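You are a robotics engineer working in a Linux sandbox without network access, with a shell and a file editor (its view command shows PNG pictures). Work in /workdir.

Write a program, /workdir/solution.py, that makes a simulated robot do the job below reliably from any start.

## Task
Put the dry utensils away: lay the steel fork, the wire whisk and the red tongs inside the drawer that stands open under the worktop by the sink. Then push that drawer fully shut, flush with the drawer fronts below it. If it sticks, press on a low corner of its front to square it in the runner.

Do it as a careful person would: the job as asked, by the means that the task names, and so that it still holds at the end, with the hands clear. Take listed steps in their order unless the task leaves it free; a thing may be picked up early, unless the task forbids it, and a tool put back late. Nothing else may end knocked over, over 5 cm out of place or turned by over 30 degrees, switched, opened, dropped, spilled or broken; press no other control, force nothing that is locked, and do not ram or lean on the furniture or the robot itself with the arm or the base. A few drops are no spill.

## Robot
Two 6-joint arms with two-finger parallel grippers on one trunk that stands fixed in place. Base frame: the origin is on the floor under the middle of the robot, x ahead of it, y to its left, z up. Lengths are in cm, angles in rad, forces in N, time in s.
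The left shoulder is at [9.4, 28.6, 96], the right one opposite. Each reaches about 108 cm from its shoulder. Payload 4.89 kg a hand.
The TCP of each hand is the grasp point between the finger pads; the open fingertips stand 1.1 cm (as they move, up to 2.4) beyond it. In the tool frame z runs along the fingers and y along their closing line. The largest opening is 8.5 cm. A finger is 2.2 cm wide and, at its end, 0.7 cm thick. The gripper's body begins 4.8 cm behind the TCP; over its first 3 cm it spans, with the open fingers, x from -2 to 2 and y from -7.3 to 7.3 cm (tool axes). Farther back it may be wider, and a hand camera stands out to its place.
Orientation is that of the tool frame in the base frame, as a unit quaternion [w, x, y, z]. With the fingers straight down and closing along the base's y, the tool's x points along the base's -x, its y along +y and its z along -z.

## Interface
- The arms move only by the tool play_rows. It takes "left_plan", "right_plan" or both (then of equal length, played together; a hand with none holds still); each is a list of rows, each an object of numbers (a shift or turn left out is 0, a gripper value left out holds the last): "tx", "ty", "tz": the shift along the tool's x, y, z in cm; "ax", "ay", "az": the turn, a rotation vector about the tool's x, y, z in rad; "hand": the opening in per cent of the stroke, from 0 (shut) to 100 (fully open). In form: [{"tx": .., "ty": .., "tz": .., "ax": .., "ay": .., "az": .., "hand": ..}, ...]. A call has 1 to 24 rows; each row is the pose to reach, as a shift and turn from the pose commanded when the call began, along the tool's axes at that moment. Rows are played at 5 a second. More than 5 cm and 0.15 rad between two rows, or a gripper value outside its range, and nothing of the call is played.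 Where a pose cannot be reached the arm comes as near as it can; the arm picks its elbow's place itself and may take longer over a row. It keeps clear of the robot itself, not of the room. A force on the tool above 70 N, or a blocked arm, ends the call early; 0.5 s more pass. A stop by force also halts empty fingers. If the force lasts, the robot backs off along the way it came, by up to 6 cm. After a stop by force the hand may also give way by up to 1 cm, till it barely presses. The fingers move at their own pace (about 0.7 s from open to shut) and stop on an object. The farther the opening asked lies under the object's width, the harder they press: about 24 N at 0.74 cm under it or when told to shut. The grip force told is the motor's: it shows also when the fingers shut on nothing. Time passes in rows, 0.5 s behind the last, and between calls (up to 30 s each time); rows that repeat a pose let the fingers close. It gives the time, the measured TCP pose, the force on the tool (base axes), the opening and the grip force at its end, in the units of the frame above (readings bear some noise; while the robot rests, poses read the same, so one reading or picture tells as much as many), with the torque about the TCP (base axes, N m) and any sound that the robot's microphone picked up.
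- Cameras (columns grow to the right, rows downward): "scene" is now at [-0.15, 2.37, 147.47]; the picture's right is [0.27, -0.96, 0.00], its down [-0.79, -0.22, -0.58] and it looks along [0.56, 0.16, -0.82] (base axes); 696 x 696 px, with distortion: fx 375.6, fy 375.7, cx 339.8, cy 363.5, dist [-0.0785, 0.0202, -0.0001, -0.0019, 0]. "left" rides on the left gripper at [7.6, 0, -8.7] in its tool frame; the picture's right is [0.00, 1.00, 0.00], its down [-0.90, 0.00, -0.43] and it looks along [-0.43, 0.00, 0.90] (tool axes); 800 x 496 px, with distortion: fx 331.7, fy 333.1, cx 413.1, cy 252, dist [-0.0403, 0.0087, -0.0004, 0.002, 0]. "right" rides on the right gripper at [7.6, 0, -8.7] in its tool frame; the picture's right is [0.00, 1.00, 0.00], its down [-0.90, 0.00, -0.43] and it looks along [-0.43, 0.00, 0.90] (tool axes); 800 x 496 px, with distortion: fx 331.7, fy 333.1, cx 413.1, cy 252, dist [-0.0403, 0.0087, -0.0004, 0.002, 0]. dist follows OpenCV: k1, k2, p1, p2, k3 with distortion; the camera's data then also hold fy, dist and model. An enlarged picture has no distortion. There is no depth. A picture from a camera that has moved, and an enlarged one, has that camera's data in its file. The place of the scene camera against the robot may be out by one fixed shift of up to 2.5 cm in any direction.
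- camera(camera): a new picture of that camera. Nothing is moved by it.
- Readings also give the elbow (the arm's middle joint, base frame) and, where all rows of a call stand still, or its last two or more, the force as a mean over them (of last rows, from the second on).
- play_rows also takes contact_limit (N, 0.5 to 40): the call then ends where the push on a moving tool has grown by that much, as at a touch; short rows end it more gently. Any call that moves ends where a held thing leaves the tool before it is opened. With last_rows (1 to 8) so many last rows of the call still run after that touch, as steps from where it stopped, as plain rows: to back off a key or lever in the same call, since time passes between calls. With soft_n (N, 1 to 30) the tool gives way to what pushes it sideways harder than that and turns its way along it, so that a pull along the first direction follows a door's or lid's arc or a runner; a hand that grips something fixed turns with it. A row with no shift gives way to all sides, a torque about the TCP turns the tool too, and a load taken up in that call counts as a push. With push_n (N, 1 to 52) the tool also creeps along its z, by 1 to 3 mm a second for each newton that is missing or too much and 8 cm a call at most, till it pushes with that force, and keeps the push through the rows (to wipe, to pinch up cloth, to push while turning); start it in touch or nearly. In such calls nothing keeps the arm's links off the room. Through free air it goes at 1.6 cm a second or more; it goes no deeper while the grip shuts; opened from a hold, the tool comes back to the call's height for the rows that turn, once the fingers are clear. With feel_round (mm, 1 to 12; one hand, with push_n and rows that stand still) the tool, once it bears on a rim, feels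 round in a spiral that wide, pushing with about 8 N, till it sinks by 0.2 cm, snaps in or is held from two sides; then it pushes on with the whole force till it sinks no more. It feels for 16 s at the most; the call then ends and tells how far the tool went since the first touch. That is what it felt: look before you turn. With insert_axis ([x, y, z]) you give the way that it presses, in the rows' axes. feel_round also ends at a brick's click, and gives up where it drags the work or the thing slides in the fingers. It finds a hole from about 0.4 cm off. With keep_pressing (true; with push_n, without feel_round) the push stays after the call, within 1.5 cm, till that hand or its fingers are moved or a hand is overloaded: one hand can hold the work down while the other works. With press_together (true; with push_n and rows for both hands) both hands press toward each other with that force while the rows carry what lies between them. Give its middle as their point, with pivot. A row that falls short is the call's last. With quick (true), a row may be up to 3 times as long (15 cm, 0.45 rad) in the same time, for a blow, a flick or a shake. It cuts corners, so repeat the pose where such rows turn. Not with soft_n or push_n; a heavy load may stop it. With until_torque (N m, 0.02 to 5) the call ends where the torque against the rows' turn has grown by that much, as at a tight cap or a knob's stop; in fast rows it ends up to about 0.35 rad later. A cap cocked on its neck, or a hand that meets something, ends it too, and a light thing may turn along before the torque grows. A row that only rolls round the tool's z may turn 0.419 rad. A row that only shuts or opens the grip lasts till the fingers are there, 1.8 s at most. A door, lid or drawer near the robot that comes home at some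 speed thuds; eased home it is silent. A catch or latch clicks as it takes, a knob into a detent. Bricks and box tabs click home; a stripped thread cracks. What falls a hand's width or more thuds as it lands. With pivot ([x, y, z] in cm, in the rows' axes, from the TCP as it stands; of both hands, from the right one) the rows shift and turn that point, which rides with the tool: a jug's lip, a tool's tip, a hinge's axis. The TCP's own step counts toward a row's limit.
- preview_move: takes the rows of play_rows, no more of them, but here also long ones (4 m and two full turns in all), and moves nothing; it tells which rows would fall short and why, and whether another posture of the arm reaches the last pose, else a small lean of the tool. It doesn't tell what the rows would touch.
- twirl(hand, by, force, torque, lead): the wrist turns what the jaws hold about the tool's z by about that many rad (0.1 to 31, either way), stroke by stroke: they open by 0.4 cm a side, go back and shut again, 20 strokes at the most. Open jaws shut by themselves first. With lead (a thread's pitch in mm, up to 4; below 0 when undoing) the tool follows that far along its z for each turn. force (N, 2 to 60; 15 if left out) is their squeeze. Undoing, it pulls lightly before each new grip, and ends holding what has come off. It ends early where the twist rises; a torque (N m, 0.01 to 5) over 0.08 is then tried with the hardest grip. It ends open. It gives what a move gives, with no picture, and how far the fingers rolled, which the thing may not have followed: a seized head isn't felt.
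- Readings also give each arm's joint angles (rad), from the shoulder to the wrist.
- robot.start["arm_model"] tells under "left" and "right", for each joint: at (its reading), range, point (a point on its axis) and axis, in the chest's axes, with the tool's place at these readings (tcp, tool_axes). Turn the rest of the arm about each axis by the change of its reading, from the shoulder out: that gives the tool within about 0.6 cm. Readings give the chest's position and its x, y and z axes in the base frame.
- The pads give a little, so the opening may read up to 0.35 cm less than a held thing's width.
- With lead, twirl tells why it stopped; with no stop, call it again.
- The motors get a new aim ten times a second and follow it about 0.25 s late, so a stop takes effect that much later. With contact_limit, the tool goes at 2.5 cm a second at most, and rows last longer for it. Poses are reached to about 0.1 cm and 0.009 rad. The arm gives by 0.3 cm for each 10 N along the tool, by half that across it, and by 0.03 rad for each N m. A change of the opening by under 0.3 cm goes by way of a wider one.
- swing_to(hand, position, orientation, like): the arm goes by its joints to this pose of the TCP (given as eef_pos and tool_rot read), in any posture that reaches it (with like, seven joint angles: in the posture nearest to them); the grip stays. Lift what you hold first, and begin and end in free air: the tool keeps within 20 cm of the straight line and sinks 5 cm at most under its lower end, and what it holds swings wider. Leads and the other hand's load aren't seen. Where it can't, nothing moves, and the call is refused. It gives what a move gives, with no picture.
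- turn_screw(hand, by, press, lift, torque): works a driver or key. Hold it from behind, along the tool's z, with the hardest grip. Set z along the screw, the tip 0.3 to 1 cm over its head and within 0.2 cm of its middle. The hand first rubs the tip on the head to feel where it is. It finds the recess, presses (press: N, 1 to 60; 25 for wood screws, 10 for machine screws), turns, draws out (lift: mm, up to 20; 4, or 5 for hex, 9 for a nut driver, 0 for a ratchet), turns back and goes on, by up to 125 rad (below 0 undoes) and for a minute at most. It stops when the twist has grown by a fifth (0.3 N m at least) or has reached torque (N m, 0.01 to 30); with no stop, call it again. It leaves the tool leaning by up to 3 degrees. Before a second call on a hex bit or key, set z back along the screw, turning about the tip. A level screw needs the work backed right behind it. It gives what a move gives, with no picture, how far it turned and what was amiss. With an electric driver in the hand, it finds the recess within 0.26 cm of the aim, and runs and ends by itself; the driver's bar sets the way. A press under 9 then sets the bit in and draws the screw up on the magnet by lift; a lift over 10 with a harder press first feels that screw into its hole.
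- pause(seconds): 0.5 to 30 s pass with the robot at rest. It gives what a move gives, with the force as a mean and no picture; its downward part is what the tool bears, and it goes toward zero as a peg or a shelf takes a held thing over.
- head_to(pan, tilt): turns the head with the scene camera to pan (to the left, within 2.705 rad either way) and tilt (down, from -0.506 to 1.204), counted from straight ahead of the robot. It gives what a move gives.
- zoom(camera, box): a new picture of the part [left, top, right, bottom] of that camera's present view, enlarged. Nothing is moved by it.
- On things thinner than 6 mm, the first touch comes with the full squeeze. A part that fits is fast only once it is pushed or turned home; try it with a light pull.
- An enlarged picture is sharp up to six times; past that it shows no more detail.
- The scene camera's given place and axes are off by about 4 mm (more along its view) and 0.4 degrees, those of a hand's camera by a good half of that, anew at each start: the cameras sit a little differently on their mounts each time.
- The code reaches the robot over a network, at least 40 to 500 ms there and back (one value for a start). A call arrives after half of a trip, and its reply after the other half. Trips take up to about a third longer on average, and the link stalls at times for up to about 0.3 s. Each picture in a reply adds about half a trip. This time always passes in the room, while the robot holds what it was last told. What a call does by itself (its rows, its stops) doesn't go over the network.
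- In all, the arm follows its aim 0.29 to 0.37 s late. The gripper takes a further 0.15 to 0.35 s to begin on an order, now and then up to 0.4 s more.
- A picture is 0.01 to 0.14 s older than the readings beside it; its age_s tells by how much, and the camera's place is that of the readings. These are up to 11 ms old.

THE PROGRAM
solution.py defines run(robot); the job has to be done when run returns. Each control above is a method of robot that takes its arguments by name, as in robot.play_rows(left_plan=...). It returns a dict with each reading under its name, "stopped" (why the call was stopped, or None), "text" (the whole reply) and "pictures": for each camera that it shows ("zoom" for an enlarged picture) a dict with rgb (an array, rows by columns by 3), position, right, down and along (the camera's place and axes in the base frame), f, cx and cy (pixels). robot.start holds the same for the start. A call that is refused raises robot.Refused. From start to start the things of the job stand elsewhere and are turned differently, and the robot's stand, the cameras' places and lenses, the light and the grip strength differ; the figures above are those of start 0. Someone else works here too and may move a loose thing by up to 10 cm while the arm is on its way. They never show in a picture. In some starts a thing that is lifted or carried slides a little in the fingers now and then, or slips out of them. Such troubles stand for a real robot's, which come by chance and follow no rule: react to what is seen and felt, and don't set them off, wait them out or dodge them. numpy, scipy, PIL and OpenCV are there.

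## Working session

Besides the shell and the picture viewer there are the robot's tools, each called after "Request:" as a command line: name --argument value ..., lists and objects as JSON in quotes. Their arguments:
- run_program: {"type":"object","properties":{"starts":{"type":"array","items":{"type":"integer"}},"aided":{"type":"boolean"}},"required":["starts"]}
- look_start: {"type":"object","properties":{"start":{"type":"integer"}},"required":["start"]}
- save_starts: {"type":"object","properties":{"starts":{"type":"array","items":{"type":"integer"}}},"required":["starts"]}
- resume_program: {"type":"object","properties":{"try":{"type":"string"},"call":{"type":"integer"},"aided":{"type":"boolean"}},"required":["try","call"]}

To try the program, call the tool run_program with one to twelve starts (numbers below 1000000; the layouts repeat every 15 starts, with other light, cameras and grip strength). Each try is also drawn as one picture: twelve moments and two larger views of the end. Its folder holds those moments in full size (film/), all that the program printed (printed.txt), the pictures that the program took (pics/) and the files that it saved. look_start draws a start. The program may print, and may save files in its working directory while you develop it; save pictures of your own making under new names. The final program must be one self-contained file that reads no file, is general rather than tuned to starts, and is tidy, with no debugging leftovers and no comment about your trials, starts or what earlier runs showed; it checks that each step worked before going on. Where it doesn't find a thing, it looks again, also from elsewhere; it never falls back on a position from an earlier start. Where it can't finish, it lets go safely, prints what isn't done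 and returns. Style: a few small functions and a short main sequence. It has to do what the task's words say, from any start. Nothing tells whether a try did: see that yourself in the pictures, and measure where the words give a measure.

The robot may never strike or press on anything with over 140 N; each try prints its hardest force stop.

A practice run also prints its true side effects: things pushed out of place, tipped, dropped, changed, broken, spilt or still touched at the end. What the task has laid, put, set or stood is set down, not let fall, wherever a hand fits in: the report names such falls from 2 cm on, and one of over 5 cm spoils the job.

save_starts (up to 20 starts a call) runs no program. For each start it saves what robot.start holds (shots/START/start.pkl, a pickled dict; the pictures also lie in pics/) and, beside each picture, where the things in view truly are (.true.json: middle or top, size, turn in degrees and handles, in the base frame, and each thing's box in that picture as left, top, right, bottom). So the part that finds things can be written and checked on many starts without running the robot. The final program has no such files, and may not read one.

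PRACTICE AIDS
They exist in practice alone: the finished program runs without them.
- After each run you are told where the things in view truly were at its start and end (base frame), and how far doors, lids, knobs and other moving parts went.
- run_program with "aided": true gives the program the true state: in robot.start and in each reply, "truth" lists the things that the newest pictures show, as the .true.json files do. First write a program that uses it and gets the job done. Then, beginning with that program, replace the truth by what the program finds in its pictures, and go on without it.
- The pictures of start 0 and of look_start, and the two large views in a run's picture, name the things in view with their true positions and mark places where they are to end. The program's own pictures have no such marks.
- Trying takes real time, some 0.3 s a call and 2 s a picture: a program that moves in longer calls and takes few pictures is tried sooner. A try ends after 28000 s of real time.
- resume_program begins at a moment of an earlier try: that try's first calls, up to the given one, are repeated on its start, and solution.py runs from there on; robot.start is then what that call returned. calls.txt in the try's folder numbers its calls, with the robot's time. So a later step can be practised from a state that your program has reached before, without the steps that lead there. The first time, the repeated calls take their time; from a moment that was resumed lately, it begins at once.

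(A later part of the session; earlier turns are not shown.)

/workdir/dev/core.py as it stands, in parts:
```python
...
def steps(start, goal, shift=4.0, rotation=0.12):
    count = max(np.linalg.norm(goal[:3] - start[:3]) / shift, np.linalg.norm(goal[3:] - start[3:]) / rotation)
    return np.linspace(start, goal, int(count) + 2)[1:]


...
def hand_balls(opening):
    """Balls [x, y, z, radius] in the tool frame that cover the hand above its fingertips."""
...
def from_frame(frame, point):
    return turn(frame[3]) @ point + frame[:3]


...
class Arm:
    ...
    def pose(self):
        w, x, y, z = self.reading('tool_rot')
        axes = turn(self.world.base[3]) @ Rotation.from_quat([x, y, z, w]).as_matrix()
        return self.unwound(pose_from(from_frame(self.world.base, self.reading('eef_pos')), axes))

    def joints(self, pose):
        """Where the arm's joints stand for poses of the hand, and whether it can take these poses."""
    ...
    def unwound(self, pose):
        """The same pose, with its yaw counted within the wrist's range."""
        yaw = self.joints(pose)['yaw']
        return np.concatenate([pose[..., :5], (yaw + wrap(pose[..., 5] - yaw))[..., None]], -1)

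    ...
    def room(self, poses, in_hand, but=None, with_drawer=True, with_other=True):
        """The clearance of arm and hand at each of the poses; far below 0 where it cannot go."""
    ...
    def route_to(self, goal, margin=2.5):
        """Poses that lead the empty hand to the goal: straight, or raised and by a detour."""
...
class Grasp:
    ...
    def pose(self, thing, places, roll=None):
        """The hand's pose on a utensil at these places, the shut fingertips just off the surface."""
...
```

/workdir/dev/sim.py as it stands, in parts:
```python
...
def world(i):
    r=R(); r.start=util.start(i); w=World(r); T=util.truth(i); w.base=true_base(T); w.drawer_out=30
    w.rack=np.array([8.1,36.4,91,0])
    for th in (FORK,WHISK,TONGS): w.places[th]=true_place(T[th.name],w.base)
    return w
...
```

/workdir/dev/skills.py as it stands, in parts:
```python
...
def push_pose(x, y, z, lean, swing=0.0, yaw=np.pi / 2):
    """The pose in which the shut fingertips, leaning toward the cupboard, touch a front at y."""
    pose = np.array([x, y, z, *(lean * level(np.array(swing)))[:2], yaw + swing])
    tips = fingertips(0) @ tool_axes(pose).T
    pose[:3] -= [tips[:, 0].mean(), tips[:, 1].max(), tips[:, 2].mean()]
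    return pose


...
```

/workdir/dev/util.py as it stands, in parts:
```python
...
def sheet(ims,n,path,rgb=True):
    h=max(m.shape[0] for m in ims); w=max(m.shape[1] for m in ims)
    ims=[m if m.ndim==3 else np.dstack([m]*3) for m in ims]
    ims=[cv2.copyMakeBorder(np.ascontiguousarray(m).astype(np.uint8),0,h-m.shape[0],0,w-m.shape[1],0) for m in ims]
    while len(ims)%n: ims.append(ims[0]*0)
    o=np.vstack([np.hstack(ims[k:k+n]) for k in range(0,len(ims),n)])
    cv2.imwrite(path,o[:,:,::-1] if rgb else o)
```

```bash
cd /workdir; cat dev/skills.py; cat dev/vision.py; cat dev/util.py; cat dev/sim.py; cat solution.py
```

```text
from core import *
import vision


def view_pose(arm, target, distance):
    """The cost and pose from which this hand's camera looks down on the target."""
    mount = from_frame(arm.world.base, arm.mount)
    away = np.arctan2(*(target - mount)[1::-1])
    options = np.array(list(itertools.product(np.radians([0, 10, 20, 30, 40, 50]), np.radians([90, 60, 120, 30, 0, 150]))))
    poses = np.array([[*target, *(-lean * level(away + np.pi / 2))[:2], yaw] for lean, yaw in options])
    poses[:, :3] -= tool_axes(poses) @ [2.5, 0, distance]
    room = arm.room(poses, hand_balls(FULL_OPENING), with_other=False)
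    cost = np.where(room > 3, 2 * options[:, 0] + np.abs(options[:, 1] - np.pi / 2), np.inf)
    return cost.min(), poses[cost.argmin()]


def look_at(world, target, distance=28):
    """A picture of the target from above, by the hand that is best placed for it."""
    views = [(*view_pose(arm, np.array(target, float), distance), arm) for arm in world.arms]
    cost, pose, arm = min(views, key=lambda v: v[0] + 0.01 * np.linalg.norm(v[1][:3] - v[2].pose()[:3]))
    if np.isinf(cost):
        raise Trouble('no hand can look at that place')
    arm.other.rest()
    arm.travel(pose)
    arm.grip(FULL_OPENING)
    return vision.picture(world, arm.side)


def survey(world, wanted):
    for target in [(8, 12, WORKTOP), (-28, 17, WORKTOP), (0, -12, FLOOR + 4)]:
        pic = look_at(world, target)
        vision.note(world, pic, 'survey')
        if target[0] < 0 and all(t in world.places for t in wanted):
            return
    if not all(t in world.places for t in wanted):
        raise Trouble('not found')


def line_up(world, thing):
    """Brings a hand over the utensil, looking again until it lies where the hand expects it."""
    grasp = None
    for _ in range(6):
        grasp = plan_grasp(world, thing, grasp)
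        print(thing.name, grasp.arm.side, round(grasp.flip), np.degrees([grasp.pitch, grasp.roll]).round(), world.places[thing].round(2))
        arm = grasp.arm
        arm.other.rest()
        for height in (13, 5):
            expected = world.places[thing]
            goal = backed_off(grasp.pose(thing, expected), height)
            if height > 9:
                arm.travel(goal)
            else:
                arm.grip(thing.opening)
                arm.follow([goal])
            vision.note(world, vision.picture(world, arm.side), f'hover{height} {thing.name}')
            change = world.places[thing] - expected
            if np.linalg.norm(change[:2]) > 2 or abs(wrap(change[3])) > 0.2:
                print('  MOVED', change.round(2), 'at', height)
                break
        else:
            return grasp
    raise Trouble(f'the {thing.name} does not lie still')


def take(grasp, thing):
    """Feels for the surface beside the utensil and shuts the fingers on it."""
    arm, pose = grasp.arm, grasp.pose(thing, grasp.arm.world.places[thing])
    arm.follow([backed_off(pose, 3.5)])
    stopped = arm.go(backed_off(pose, -1.6), shift=0.5, contact_limit=4)
    now = arm.pose()
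    lowest = now[2] + (fingertips(thing.opening) @ tool_axes(now)[2]).min() - arm.world.places[thing][2]
    if abs(lowest) > .15: print('  touch', round(lowest, 2), bool(stopped))
    if lowest > 0.8:
        raise Trouble(f'a finger met something beside the {thing.name}')
    grip_pose = pose + RAISE * max(lowest, -0.5) * bool(stopped)
    if grip_pose[2] < now[2] + 0.15:
        arm.follow([now + RAISE * 0.15])
        arm.grip(thing.grip_width + 1 if thing is not TONGS else 4.5)
    arm.follow([grip_pose])
    width = arm.grip(0)
    print('  width', width, arm.reading('gripper_force'))
    if width < 0.25:
        raise Trouble(f'the fingers missed the {thing.name}')


def carry_route(grasp, thing, goal):
    arm, load = grasp.arm, grasp.load(thing, thing.grip_width)
    now, goal = arm.pose(), arm.unwound(goal)
    best = None
    for height, y, turned in itertools.product((5, 8, 12, 17), (6, 2, -4), (0.7, 0.3, 0, 1)):
        z = goal[2] - FLOOR + WORKTOP + height
        up = np.array([*now[:2], z, *now[3:]])
        over = np.array([*goal[:2], z, *goal[3:]])
        edge = np.array([goal[0], y, z, *(up + turned * (over - up))[3:]])
        route = [up, edge, over, goal + RAISE * 3] if now[2] > RIM else [now + RAISE * 4, goal + RAISE * 4, goal + RAISE * 3]
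        room = arm.route_room(route[:-1], load, but=thing).min()
        if room > 1.2:
            return route
        if best is None or room > best[0]:
            best = (room, route)
    if best[0] < 0:
        raise Trouble('no clear way to the drawer')
    return best[1]


def lay(grasp, thing):
    arm, world = grasp.arm, grasp.arm.world
    _, place, pose = plan_laying(grasp, thing)
    route = carry_route(grasp, thing, pose)
    for k, goal in enumerate(route):
        stopped = arm.go(goal, shift=2.5, **({'contact_limit': 8} if k == len(route) - 1 else {}))
        if stopped or 'heard' in world.readings['text']: print('  carry', k, stopped, arm.reading('grip_width'), world.readings['clock'], [l for l in world.readings['text'].split('\n') if 'heard' in l])
        if stopped or arm.reading('grip_width') < 0.25:
            vision.note(world, vision.picture(world, arm.side), f'lost {thing.name}')
            raise Trouble(f'carry stopped: {stopped}')
    vision.note(world, vision.picture(world, arm.side), f'held {thing.name}')
    stopped = arm.go(pose - RAISE, shift=0.5, contact_limit=5)
    if abs(arm.pose()[2] - pose[2]) > .2: print('  down', (arm.pose() - pose).round(2), stopped and stopped[:70], arm.reading('grip_width'))
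    arm.follow([arm.pose() + RAISE * 0.1])
    arm.grip(thing.opening - 1.2)
    world.places[thing] = place
    arm.follow([pose + RAISE * 19])
    arm.grip(FULL_OPENING)
    vision.note(world, vision.picture(world, arm.side), f'laid {thing.name}')
    if np.abs(world.places[thing] - place)[:2].max() > .5: print('  laid err', (world.places[thing] - place).round(2))


def put_away(world, thing):
    for _ in range(4):
        grasp = None
        try:
            grasp = line_up(world, thing)
            take(grasp, thing)
            lay(grasp, thing)
            return
        except Trouble as trouble:
            print('TROUBLE', thing.name, trouble)
            if grasp:
                grasp.arm.grip(thing.opening)
                grasp.arm.go(grasp.arm.pose() + RAISE * max(106 - grasp.arm.pose()[2], 0))
            look_at(world, (0, -12, FLOOR + 4))
            survey(world, [thing])
            vision.note(world, look_at(world, (0, -12, FLOOR + 4)), 'drawer')
            print('  now at', world.places[thing].round(2))


def push_pose(x, y, z, lean, swing=0.0, yaw=np.pi / 2):
    """The pose in which the shut fingertips, leaning toward the cupboard, touch a front at y."""
    pose = np.array([x, y, z, *(lean * level(np.array(swing)))[:2], yaw + swing])
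    tips = fingertips(0) @ tool_axes(pose).T
    pose[:3] -= [tips[:, 0].mean(), tips[:, 1].max(), tips[:, 2].mean()]
    return pose


def shut(world, x=-13, z=80):
    arm = world.arms[1]
    arm.other.rest()
    face = OVERHANG - world.drawer_out - (BAR_STAND + .6 if abs(x) < 10 else 0)
    first = push_pose(x, face - 2, max(z, 80), 0.3)
    arm.travel(first + RAISE * 14)
    arm.grip(0)
    arm.follow([first])
    for y in (-10, OVERHANG - 1.5, OVERHANG + 1):
        stopped = arm.go(push_pose(x, y, z, 0.8), shift=1 if y < 4 else .2, contact_limit=20)
        if stopped: print('  push', arm.pose().round(2), stopped and stopped[:70], [l for l in world.readings['text'].split('\n') if 'heard' in l])
        if stopped:
            break
    arm.follow([backed_off(arm.pose(), 10)])


def run(robot):
    world = World(robot)
    vision.find_kitchen(world)
    for arm in world.arms:
        arm.rest()
    vision.note(world, vision.picture(world, 'scene'), 'scene')
    vision.note(world, look_at(world, (0, -12, 84), 38), 'drawer')
    survey(world, (FORK, WHISK, TONGS))
    for thing in (FORK, WHISK, TONGS):
        put_away(world, thing)
    vision.note(world, look_at(world, (0, -12, FLOOR + 4), 30), 'drawer')
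    x = [-13, -24, -19][int(world.readings['clock'] * 10) % 3]
    shut(world, x)
from core import *
import pickle, sim
LOG=[]; ALL={}
def find_kitchen(world):
    T={t['name']:t for t in world.readings['truth']}; world.base=sim.true_base(T); world.drawer_out=30; world.rack=np.array([8.1,36.4,91,0])
def picture(world,cam):
    r=world.call('camera',camera=cam); p=r['pictures'][cam]; p['truth']=r['truth']; p['cam']=cam
    return p
def note(world,p,tag):
    for t in p['truth']:
        ALL[t['name']]=t
        for th in (FORK,WHISK,TONGS):
            if th.name==t['name']:
                world.places[th]=sim.true_place(t,world.base)
                if tag.split()[0] in('held','lost','laid') and tag.endswith(th.name) and (tag[:4]=='lost' or t.get('tilt',0)>2): print('  truth',tag,from_frame(world.base,np.array(t['centre'],float)).round(1),'tilt',t.get('tilt'),t.get('size'))
    q=dict(p); q['rgb']=cv2.imencode('.png',p['rgb'])[1]; q.update(tag=tag,base=world.base,all=dict(ALL),width=world.readings.get(p['cam']+'_grip_width'))
    pickle.dump(q,open(f'data{len(LOG):03d}.pkl','wb')); LOG.append(1)
import json,pickle,numpy as np,cv2,glob,os
def load_pic(path):
    p=json.load(open(path.replace('.png','.json')))
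    for k in ['position','right','down','along','dist']:
        if k in p: p[k]=np.array(p[k],float)
    p['rgb']=cv2.imread(path)[:,:,::-1].copy()
    return p
def start(i): return pickle.load(open(f'/workdir/shots/{i}/start.pkl','rb'))
def truth(i):
    T={}
    for c in ['scene','left','right']:
        for t in json.load(open(f'/workdir/shots/{i}/pics/000_{c}.true.json'))['things']: T[t['name']]=t
    return T
def true_frame(i):
    """4x4: origin under the shut handle, x to the right, y into the cupboard"""
    T=truth(i%15); d=T['top sink drawer']; yaw=np.radians(T['top sink drawer inside']['yaw'])
    u=np.array([np.cos(yaw),np.sin(yaw),0]); v=np.array([-u[1],u[0],0])
    F=np.eye(4); F[:3,0]=u; F[:3,1]=v; F[:2,3]=np.array(d['handles'][0][:2])+v[:2]*d['now']
    return F
def project(p,P):
    P=np.asarray(P,float)-p['position']
    z=P@p['along']; zz=np.maximum(z,1e-3); x=P@p['right']/zz; y=P@p['down']/zz
    r2=x*x+y*y
    if 'dist' in p:
        k1,k2,p1,p2,k3=p['dist']; g=1+k1*r2+k2*r2*r2
        x,y=x*g+2*p1*x*y+p2*(r2+2*x*x), y*g+p1*(r2+2*y*y)+2*p2*x*y
    return np.stack([p['cx']+p['f']*x,p['cy']+p.get('fy',p['f'])*y],-1)
def ray(p,uv):
    K=np.array([[p['f'],0,p['cx']],[0,p.get('fy',p['f']),p['cy']],[0,0,1]])
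    xy=cv2.undistortPoints(np.array(uv,float).reshape(-1,1,2),K,np.array(p.get('dist',np.zeros(5)),float)).reshape(-1,2)
    return xy[:,:1]*p['right']+xy[:,1:]*p['down']+p['along']
def to_plane(p,uv,z):
    d=ray(p,uv); return p['position']+d*((z-p['position'][2])/d[:,2:])
def app(F,P): return np.asarray(P,float)@F[:3,:3].T+F[:3,3]
def top(p,F,z,ur,vr,s=0.1):
    U,V=np.meshgrid(np.arange(ur[0],ur[1],s),np.arange(vr[1],vr[0],-s))
    m=project(p,app(F,np.stack([U,V,U*0+z],-1))).astype(np.float32)
    return cv2.remap(p['rgb'],m[...,0],m[...,1],cv2.INTER_LINEAR)
def sheet(ims,n,path,rgb=True):
    h=max(m.shape[0] for m in ims); w=max(m.shape[1] for m in ims)
    ims=[m if m.ndim==3 else np.dstack([m]*3) for m in ims]
    ims=[cv2.copyMakeBorder(np.ascontiguousarray(m).astype(np.uint8),0,h-m.shape[0],0,w-m.shape[1],0) for m in ims]
    while len(ims)%n: ims.append(ims[0]*0)
    o=np.vstack([np.hstack(ims[k:k+n]) for k in range(0,len(ims),n)])
    cv2.imwrite(path,o[:,:,::-1] if rgb else o)
import sys,time; from core import *; import util, numpy as np
np.set_printoptions(suppress=True,linewidth=200,precision=2)
class R: pass
def true_place(t,base):
    p=from_frame(base,np.array(t['centre'],float)); h=np.radians(t['yaw'])+base[3]
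    if t['name']=='tongs': p=p-1.5*level(np.array(h+np.pi/2))
    return np.array([p[0],p[1],WORKTOP if p[2]>88 else FLOOR,wrap(h)])
def true_base(T):
    d=T['top sink drawer']; yaw=np.radians(T['top sink drawer inside']['yaw'])
    o=np.array([*d['handles'][0][:2],0])+level(np.array(yaw+np.pi/2))*(d['now']-.2)
    return np.array([*(turn(-yaw)@-o),-yaw])
def world(i):
    r=R(); r.start=util.start(i); w=World(r); T=util.truth(i); w.base=true_base(T); w.drawer_out=30
    w.rack=np.array([8.1,36.4,91,0])
    for th in (FORK,WHISK,TONGS): w.places[th]=true_place(T[th.name],w.base)
    return w
if __name__=='__main__':
  for i in range(15):
    w=world(i); print(i,[round(float(a.room(a.pose()[None],hand_balls(8.5))[0]),1) for a in w.arms],end=' ')
    for th in (FORK,WHISK,TONGS):
        t=time.time(); g=plan_grasp(w,th); c,pl,po=plan_laying(g,th); w.places[th]=pl
        print('|',th.name,g.arm.side[0],round(g.flip),round(np.degrees(g.pitch)),round(np.degrees(g.roll)),'c%.1f'%c,pl[:2],round(np.degrees(pl[3])),'%.1fs'%(time.time()-t),end=' ')
    print()
import sys; sys.path.insert(0,'/workdir/dev')
from skills import *
np.set_printoptions(suppress=True,precision=1,linewidth=200)
def pv(arm, poses):
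    now = arm.pose(); axes = tool_axes(now); poses=np.array(poses)
    turns = Rotation.from_matrix(axes.T @ tool_axes(poses)).as_rotvec()
    rows = [dict(zip(('tx', 'ty', 'tz', 'ax', 'ay', 'az'), map(float, row))) for row in np.hstack([(poses[:, :3] - now[:3]) @ axes, turns])]
    return arm.world.robot.preview_move(**{arm.side+'_plan':rows})['text']
def run(robot):
    world = World(robot); vision.find_kitchen(world)
    arm = world.arms[1]; arm.other.rest()
    arm.travel(push_pose(-5,-30,95,.3)); arm.grip(0)
    for x in (0,-13,-24,14,25):
      for y in (-32,-38):
        for lean in (0,.3,.7):
            p=push_pose(x,y,80,lean); j=arm.joints(p)
            print(x,y,lean,'span %.0f'%j['span'],'room',arm.room(p[None],hand_balls(0),with_drawer=False),pv(arm,[p+RAISE*14,p])[-175:].split('fall short')[-1][:130])
```

```bash
cd /workdir/runs; ls 008_start13 009_start13 009_start13/film; cat 009_start13/calls.txt | cut -c1-400; cat 009_start13/printed.txt | tail -20; cat 008_start13/calls.txt | cut -c1-300
```

```text
008_start13:
calls.txt
film
film.png
pics
printed.txt
solution.py

009_start13:
calls.txt
film
film.png
pics
printed.txt
solution.py

009_start13/film:
00_0s.png
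01_0s.png
02_0s.png
03_0s.png
04_0s.png
05_0s.png
06_5s.png
07_5s.png
08_5s.png
09_5s.png
10_5s.png
11_5s.png
1 2.0 s play_rows
2 4.6 s play_rows
Traceback (most recent call last):
  File "solution.py", line 12, in run
    arm.travel(push_pose(-5,-30,95,.3)); arm.grip(0)
    ~~~~~~~~~~^^^^^^^^^^^^^^^^^^^^^^^^^
  File "/workdir/dev/core.py", line 289, in travel
    self.follow(self.route_to(goal))
    ~~~~~~~~~~~^^^^^^^^^^^^^^^^^^^^^
  File "/workdir/dev/core.py", line 260, in follow
    raise Trouble(f'the {self.side} hand was held up: {stopped or "it fell short"}')
core.Trouble: the right hand was held up: stopped in row 7 (right hand): the arm was blocked; the commanded pose is now the measured one
1 2.0 s play_rows
2 4.5 s play_rows
3 6.7 s play_rows
4 8.0 s play_rows
```

View /workdir/runs/009_start13/film.png

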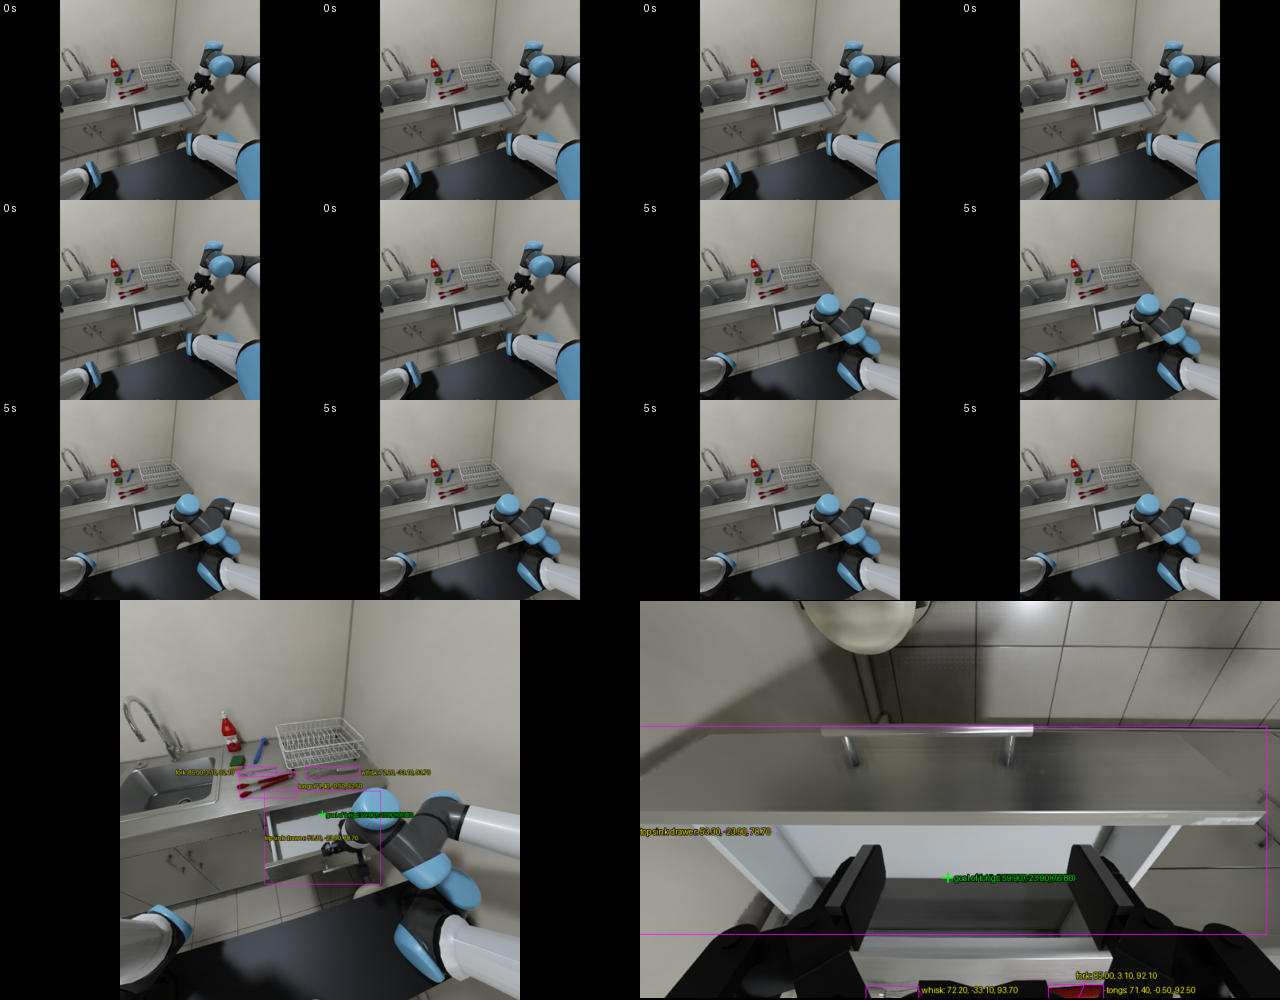

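```bash
cd /workdir/dev; cat > t1.py <<'E'
from sim import *
from skills import *
for i in range(15):
    w=world(i); a=w.arms[1]
    print(i,'base',w.base,'mountR',from_frame(w.base,a.mount),'mountL',from_frame(w.base,w.arms[0].mount), 'R',a.pose()[:3])
w=world(13); a=w.arms[1]
g=push_pose(-5,-30,95,.3)
print(a.route_to(g))
P=steps(a.pose(),a.unwound(g))
j=a.joints(P)
for k in range(len(P)): print(k,P[k],j['elbow'][k],j['forearm_end'][k],j['wrist'][k],j['span'][k].round(1))
print(a.room(P,hand_balls(8.5)))
print(w.readings['arm_model']['right'])
E
python t1.py
```

```text
0 base [-28.85 -53.56   0.     0.79] mountR [  5.11 -79.01  96.  ] mountL [-54.29 -19.62  96.  ] R [ 19.86 -25.85 104.96]
1 base [-58.83 -53.56   0.     0.79] mountR [-24.9  -79.02  96.  ] mountL [-84.29 -19.62  96.  ] R [ 10.2  -33.65  99.49]
2 base [-58.9  -53.63   0.     0.79] mountR [-24.97 -79.08  95.99] mountL [-84.36 -19.68  95.99] R [ 11.65 -34.23 105.67]
3 base [-28.9  -63.6    0.     1.57] mountR [ 13.09 -57.6   95.99] mountL [-70.91 -57.6   95.99] R [ 13.1  -19.38 114.72]
4 base [-28.85 -53.56   0.     0.79] mountR [  5.1  -79.01  95.99] mountL [-54.3  -19.61  95.99] R [  1.28 -29.1  124.22]
5 base [-23.9  -58.6    0.     1.57] mountR [ 18.09 -52.6   96.  ] mountL [-65.91 -52.6   96.  ] R [ 20.27 -24.07 106.4 ]
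6 base [-23.9  -68.6    0.     1.57] mountR [ 18.1  -62.59  95.99] mountL [-65.9  -62.59  95.99] R [  5.71 -21.   119.68]
7 base [-23.9  -48.6    0.     1.57] mountR [ 18.11 -42.6   95.99] mountL [-65.89 -42.6   95.99] R [ 14.43  -7.71 123.39]
8 base [-23.9  -58.6    0.     1.57] mountR [ 18.11 -52.59  96.  ] mountL [-65.89 -52.59  96.  ] R [ 21.19 -25.27 106.71]
9 base [-58.83 -53.56   0.     0.79] mountR [-24.88 -79.02  96.  ] mountL [-84.28 -19.62  96.  ] R [ -0.13 -32.61 103.62]
10 base [-58.9  -53.63   0.     0.79] mountR [-24.95 -79.1   96.  ] mountL [-84.34 -19.7   96.  ] R [  1.47 -43.46  99.89]
11 base [-33.8  -48.61   0.     0.79] mountR [  0.15 -74.06  95.99] mountL [-59.25 -14.66  95.99] R [ 22.39 -32.31 119.48]
12 base [-28.9  -53.6    0.     1.57] mountR [ 13.11 -47.58  96.01] mountL [-70.89 -47.58  96.01] R [ 13.64  -3.92 122.1 ]
13 base [-23.9  -58.6    0.     1.57] mountR [ 18.09 -52.59  95.99] mountL [-65.91 -52.59  95.99] R [ 17.02 -20.3  108.21]
14 base [-68.87 -53.56   0.     0.79] mountR [-34.93 -79.03  96.02] mountL [-94.33 -19.63  96.02] R [-16.83 -32.74 120.97]
[array([ -5.  , -31.75,  97.25,   0.3 ,   0.  ,   1.57])]
0 [ 13.87 -21.94 106.64   0.04   0.     1.57] [ 11.07 -73.82 132.13] [ 23.37 -36.63 130.41] [ 13.87 -22.97 130.82] 38.3
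1 [ 10.73 -23.57 105.08   0.09   0.     1.57] [ 12.51 -76.48 130.7 ] [ 21.41 -38.37 128.35] [ 10.73 -25.64 129.19] 35.5
2 [  7.58 -25.21 103.51   0.13   0.     1.57] [ 15.01 -78.52 129.52] [ 19.62 -39.73 126.24] [  7.58 -28.31 127.51] 32.9
3 [  4.44 -26.84 101.94   0.17   0.     1.57] [ 18.53 -79.51 128.88] [ 17.9  -40.6  124.08] [  4.44 -30.97 125.79] 30.5
4 [  1.29 -28.48 100.38   0.21   0.     1.57] [ 22.68 -78.96 129.  ] [ 16.07 -40.98 121.93] [  1.29 -33.62 124.02] 28.5
5 [ -1.85 -30.11  98.81   0.26   0.     1.57] [ 26.65 -76.59 130.  ] [ 13.93 -40.94 119.81] [ -1.85 -36.26 122.22] 26.8
6 [ -5.   -31.75  97.25   0.3    0.     1.57] [ 29.44 -72.55 131.76] [ 11.34 -40.72 117.77] [ -5.   -38.9  120.36] 25.7
[ 1.74  3.64  5.39  7.1   3.82 -0.15 -2.94]
{'at': [-0.39462, -0.48415, 0.0, 2.08532, 1.60117, 1.5708, -0.39462], 'range': [[-2.96706, 2.96706], [-1.65806, 1.95477], [0.0, 0.0], [0.03491, 2.86234], [-1.15192, 4.76475], [-2.96706, 2.96706], [-3.05433, 3.05433]], 'point': [[6.0, -42.0, 0.0], [11.31, -29.26, 0.0], [11.31, -29.26, 0.0], [-11.99, -33.75, 37.62], [24.18, -48.81, 36.43], [29.06, -37.09, 36.43], [38.29, -40.94, 26.43]], 'axis': [[0.0, 0.0, 1.0], [0.3845, 0.9231, 0.0], [0.0, 0.0, 0.0], [0.3845, 0.9231, 0.0], [-0.3845, -0.9231, 0.0], [-0.9231, 0.3845, 0.0], [0.0, 0.0, -1.0]], 'slides': [False, False, False, False, False, False, False], 'tcp': [38.29, -40.93, 12.22], 'tool_axes': [[-1.0, 0.0, 0.0], [0.0, 1.0, 0.0], [0.0, 0.0, -1.0]]}
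```

```bash
cd /workdir/dev; cat > data.py <<'E'
import pickle,glob,cv2,numpy as np
def files(pat='00[67]_*'): return sorted(glob.glob(f'/workdir/runs/{pat}/data*.pkl'))
def load(f):
    p=pickle.load(open(f,'rb')); p['rgb']=cv2.imdecode(p['rgb'],1); return p
E
cat > t2.py <<'E'
from data import *; import util,collections
F=files(); 
c=collections.Counter()
idx=[]
for f in F:
    p=pickle.load(open(f,'rb')); c[p['tag']]+=1; idx.append((f,p['tag']))
print(c)
pickle.dump(idx,open('idx.pkl','wb'))
ims=[load(f)['rgb'] for f,t in idx if t=='survey']
util.sheet([cv2.resize(m,(500,310),interpolation=cv2.INTER_AREA) for m in ims[:16]],4,'/workdir/pics/a.png')
p=load(F[1]); print({k:v for k,v in p.items() if k not in('rgb','all')})
E
python t2.py
```

```text
Counter({'survey': 90, 'drawer': 59, 'hover13 tongs': 38, 'hover5 tongs': 38, 'hover13 fork': 19, 'hover5 fork': 18, 'hover13 whisk': 16, 'hover5 whisk': 15, 'scene': 14, 'held fork': 14, 'laid fork': 14, 'held whisk': 14, 'laid whisk': 14, 'held tongs': 7, 'laid tongs': 7, 'lost tongs': 1, 'lost fork': 1})
{'position': array([ 46.13,   5.33, 130.57]), 'right': array([-0.7041,  0.71  ,  0.0079]), 'down': array([0.6452, 0.6351, 0.4246]), 'along': array([ 0.2965,  0.304 , -0.9053]), 'f': 331.7, 'cx': 413.1, 'cy': 252.0, 'fy': 333.1, 'dist': array([-0.0403,  0.0087, -0.0004,  0.002 ,  0.    ]), 'model': 'radial', 'age_s': 0.032, 'truth': [{'name': 'fork', 'centre': [55.6, 54.2, 92.1], 'size': [19.5, 2.5, 2.2], 'yaw': 126.0, 'tilt': 0, 'foot_top_z': [91.0, 93.2], 'handles': [[57.2, 51.9, 91.7]]}, {'name': 'top sink drawer inside', 'top': [59.2, 18.4, 76.8], 'size': [51.3, 48.6], 'yaw': -45.0}, {'name': 'whisk', 'centre': [64.2, 22.6, 93.7], 'size': [28.9, 5.6, 5.3], 'yaw': 173.0, 'tilt': 0, 'foot_top_z': [91.0, 96.3], 'handles':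 [[72.2, 21.8, 92.4]]}, {'name': 'tongs', 'centre': [41.7, 39.7, 92.5], 'size': [26.9, 4.5, 3.0], 'yaw': -33.0, 'tilt': 0, 'foot_top_z': [91.0, 94.0], 'handles': [[38.2, 40.2, 92.5]]}, {'name': 'top sink drawer', 'centre': [54.5, 13.7, 78.7], 'handles': [[37.2, -3.6, 80.5]], 'moves': 'slides', 'axis': [-0.71, -0.71, 0.0], 'now': 30.0, 'shut_open': [0.0, 47.5]}, {'name': 'sponge', 'centre': [58.0, 69.3, 92.6], 'corners': [[59.9, 74.3, 91.3], [52.6, 69.2, 91.3], [56.0, 64.3, 92.7], [63.4, 69.4, 93.9]], 'top_z': 94.2}], 'cam': 'right', 'tag': 'drawer', 'base': array([-28.84995667, -53.55878785,   0.        ,   0.78539816]), 'width': 8.5}
```

View /workdir/pics/a.png

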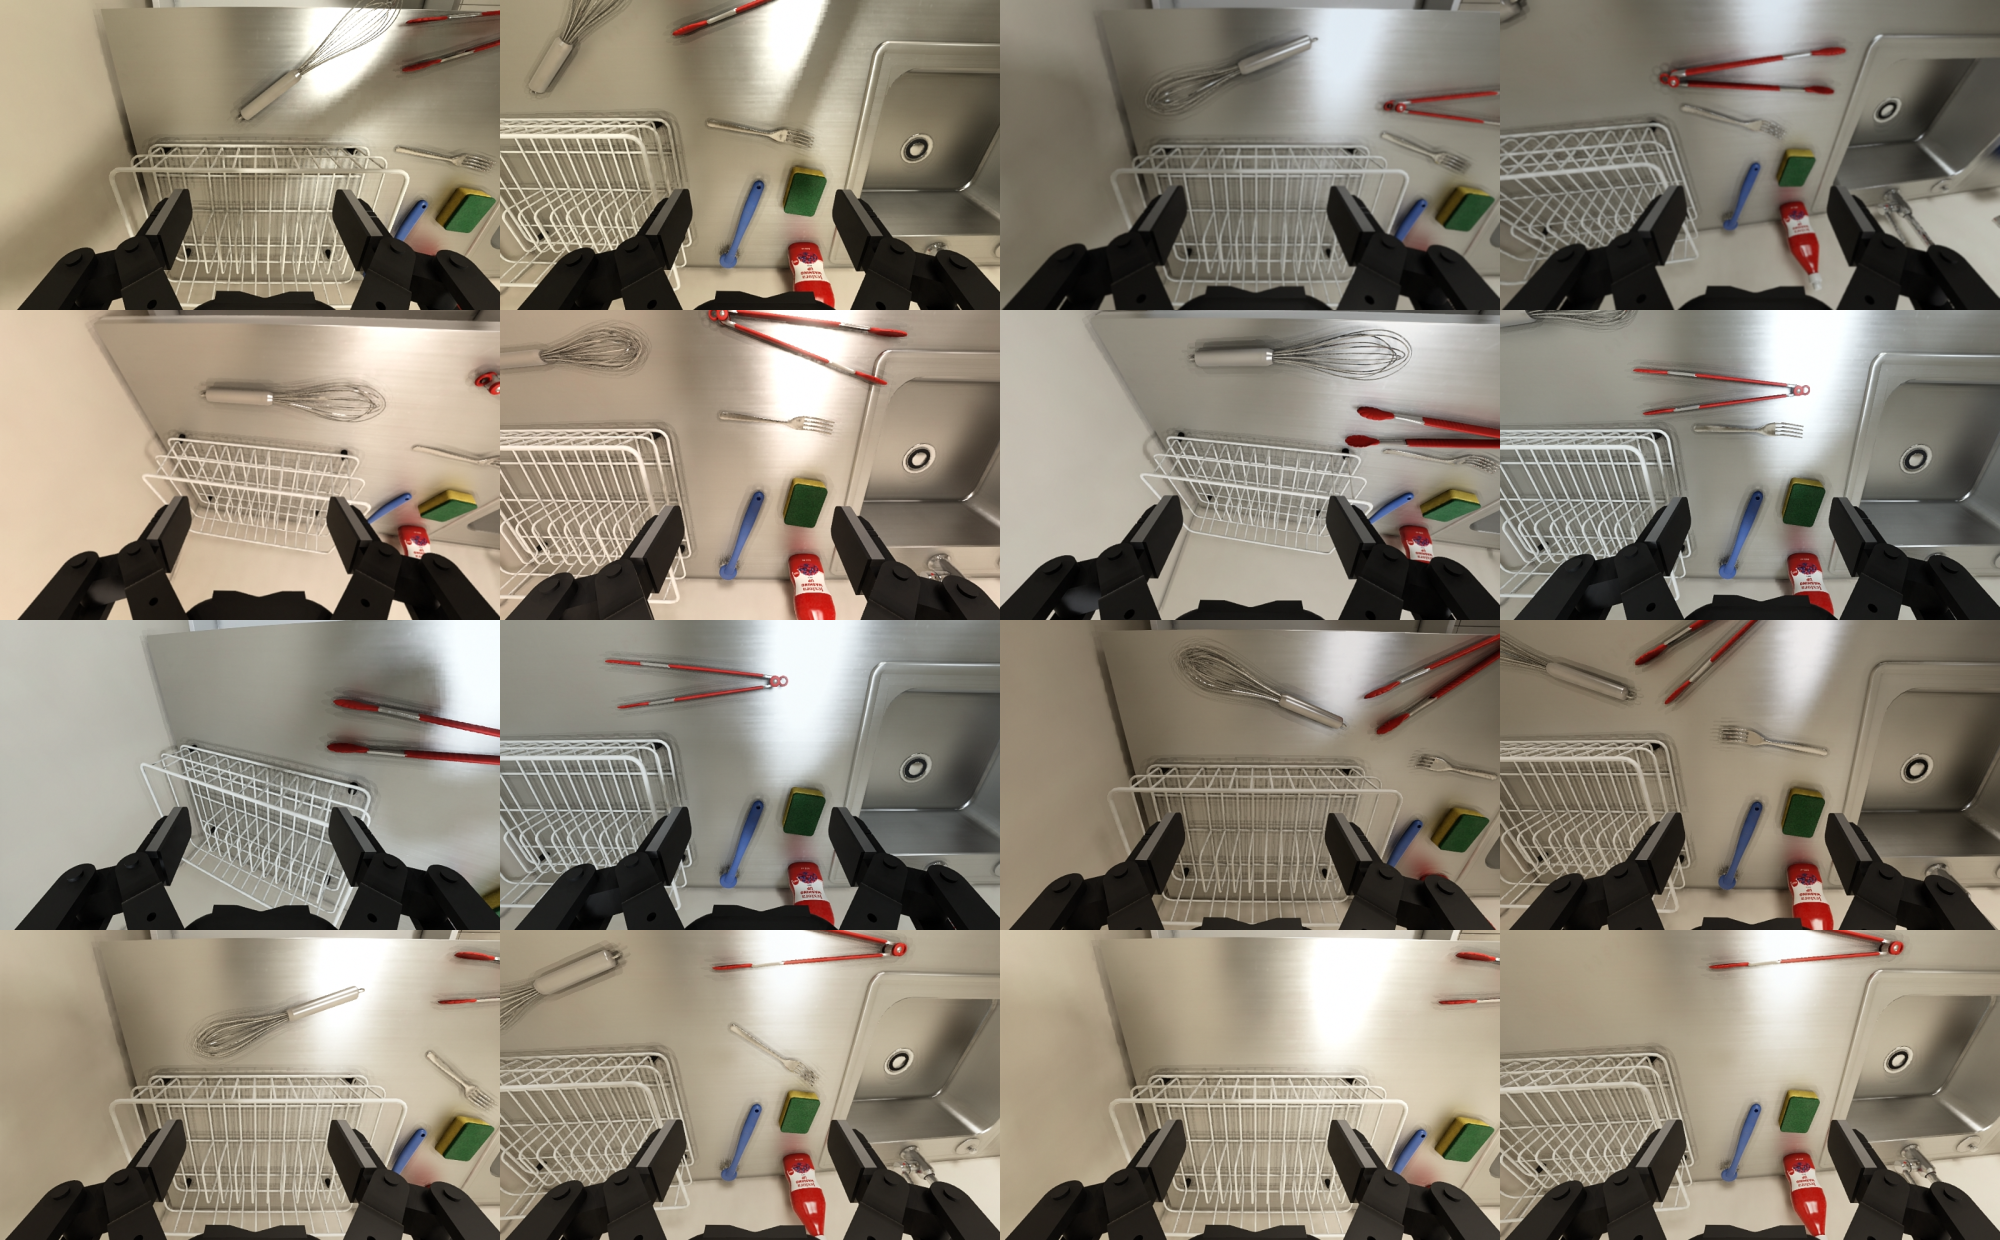

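```bash
cd /workdir/dev; cat > t2.py <<'E'
from data import *; import util,collections
idx=pickle.load(open('idx.pkl','rb'))
def S(tags,n,out,size=(500,310),step=1,cols=4):
    ims=[]
    for tag in tags: ims+=[cv2.resize(load(f)['rgb'],size,interpolation=cv2.INTER_AREA) for f in [f for f,t in idx if t==tag][::step][:n]]
    util.sheet(ims,cols,out)
S(['hover13 fork','hover5 fork','hover5 whisk','laid fork'],4,'/workdir/pics/a.png',step=3)
S(['drawer'],16,'/workdir/pics/b.png',step=3)
S(['scene'],8,'/workdir/pics/c.png',size=(500,500),step=1)
E
python t2.py
```

```text
(no output)
```

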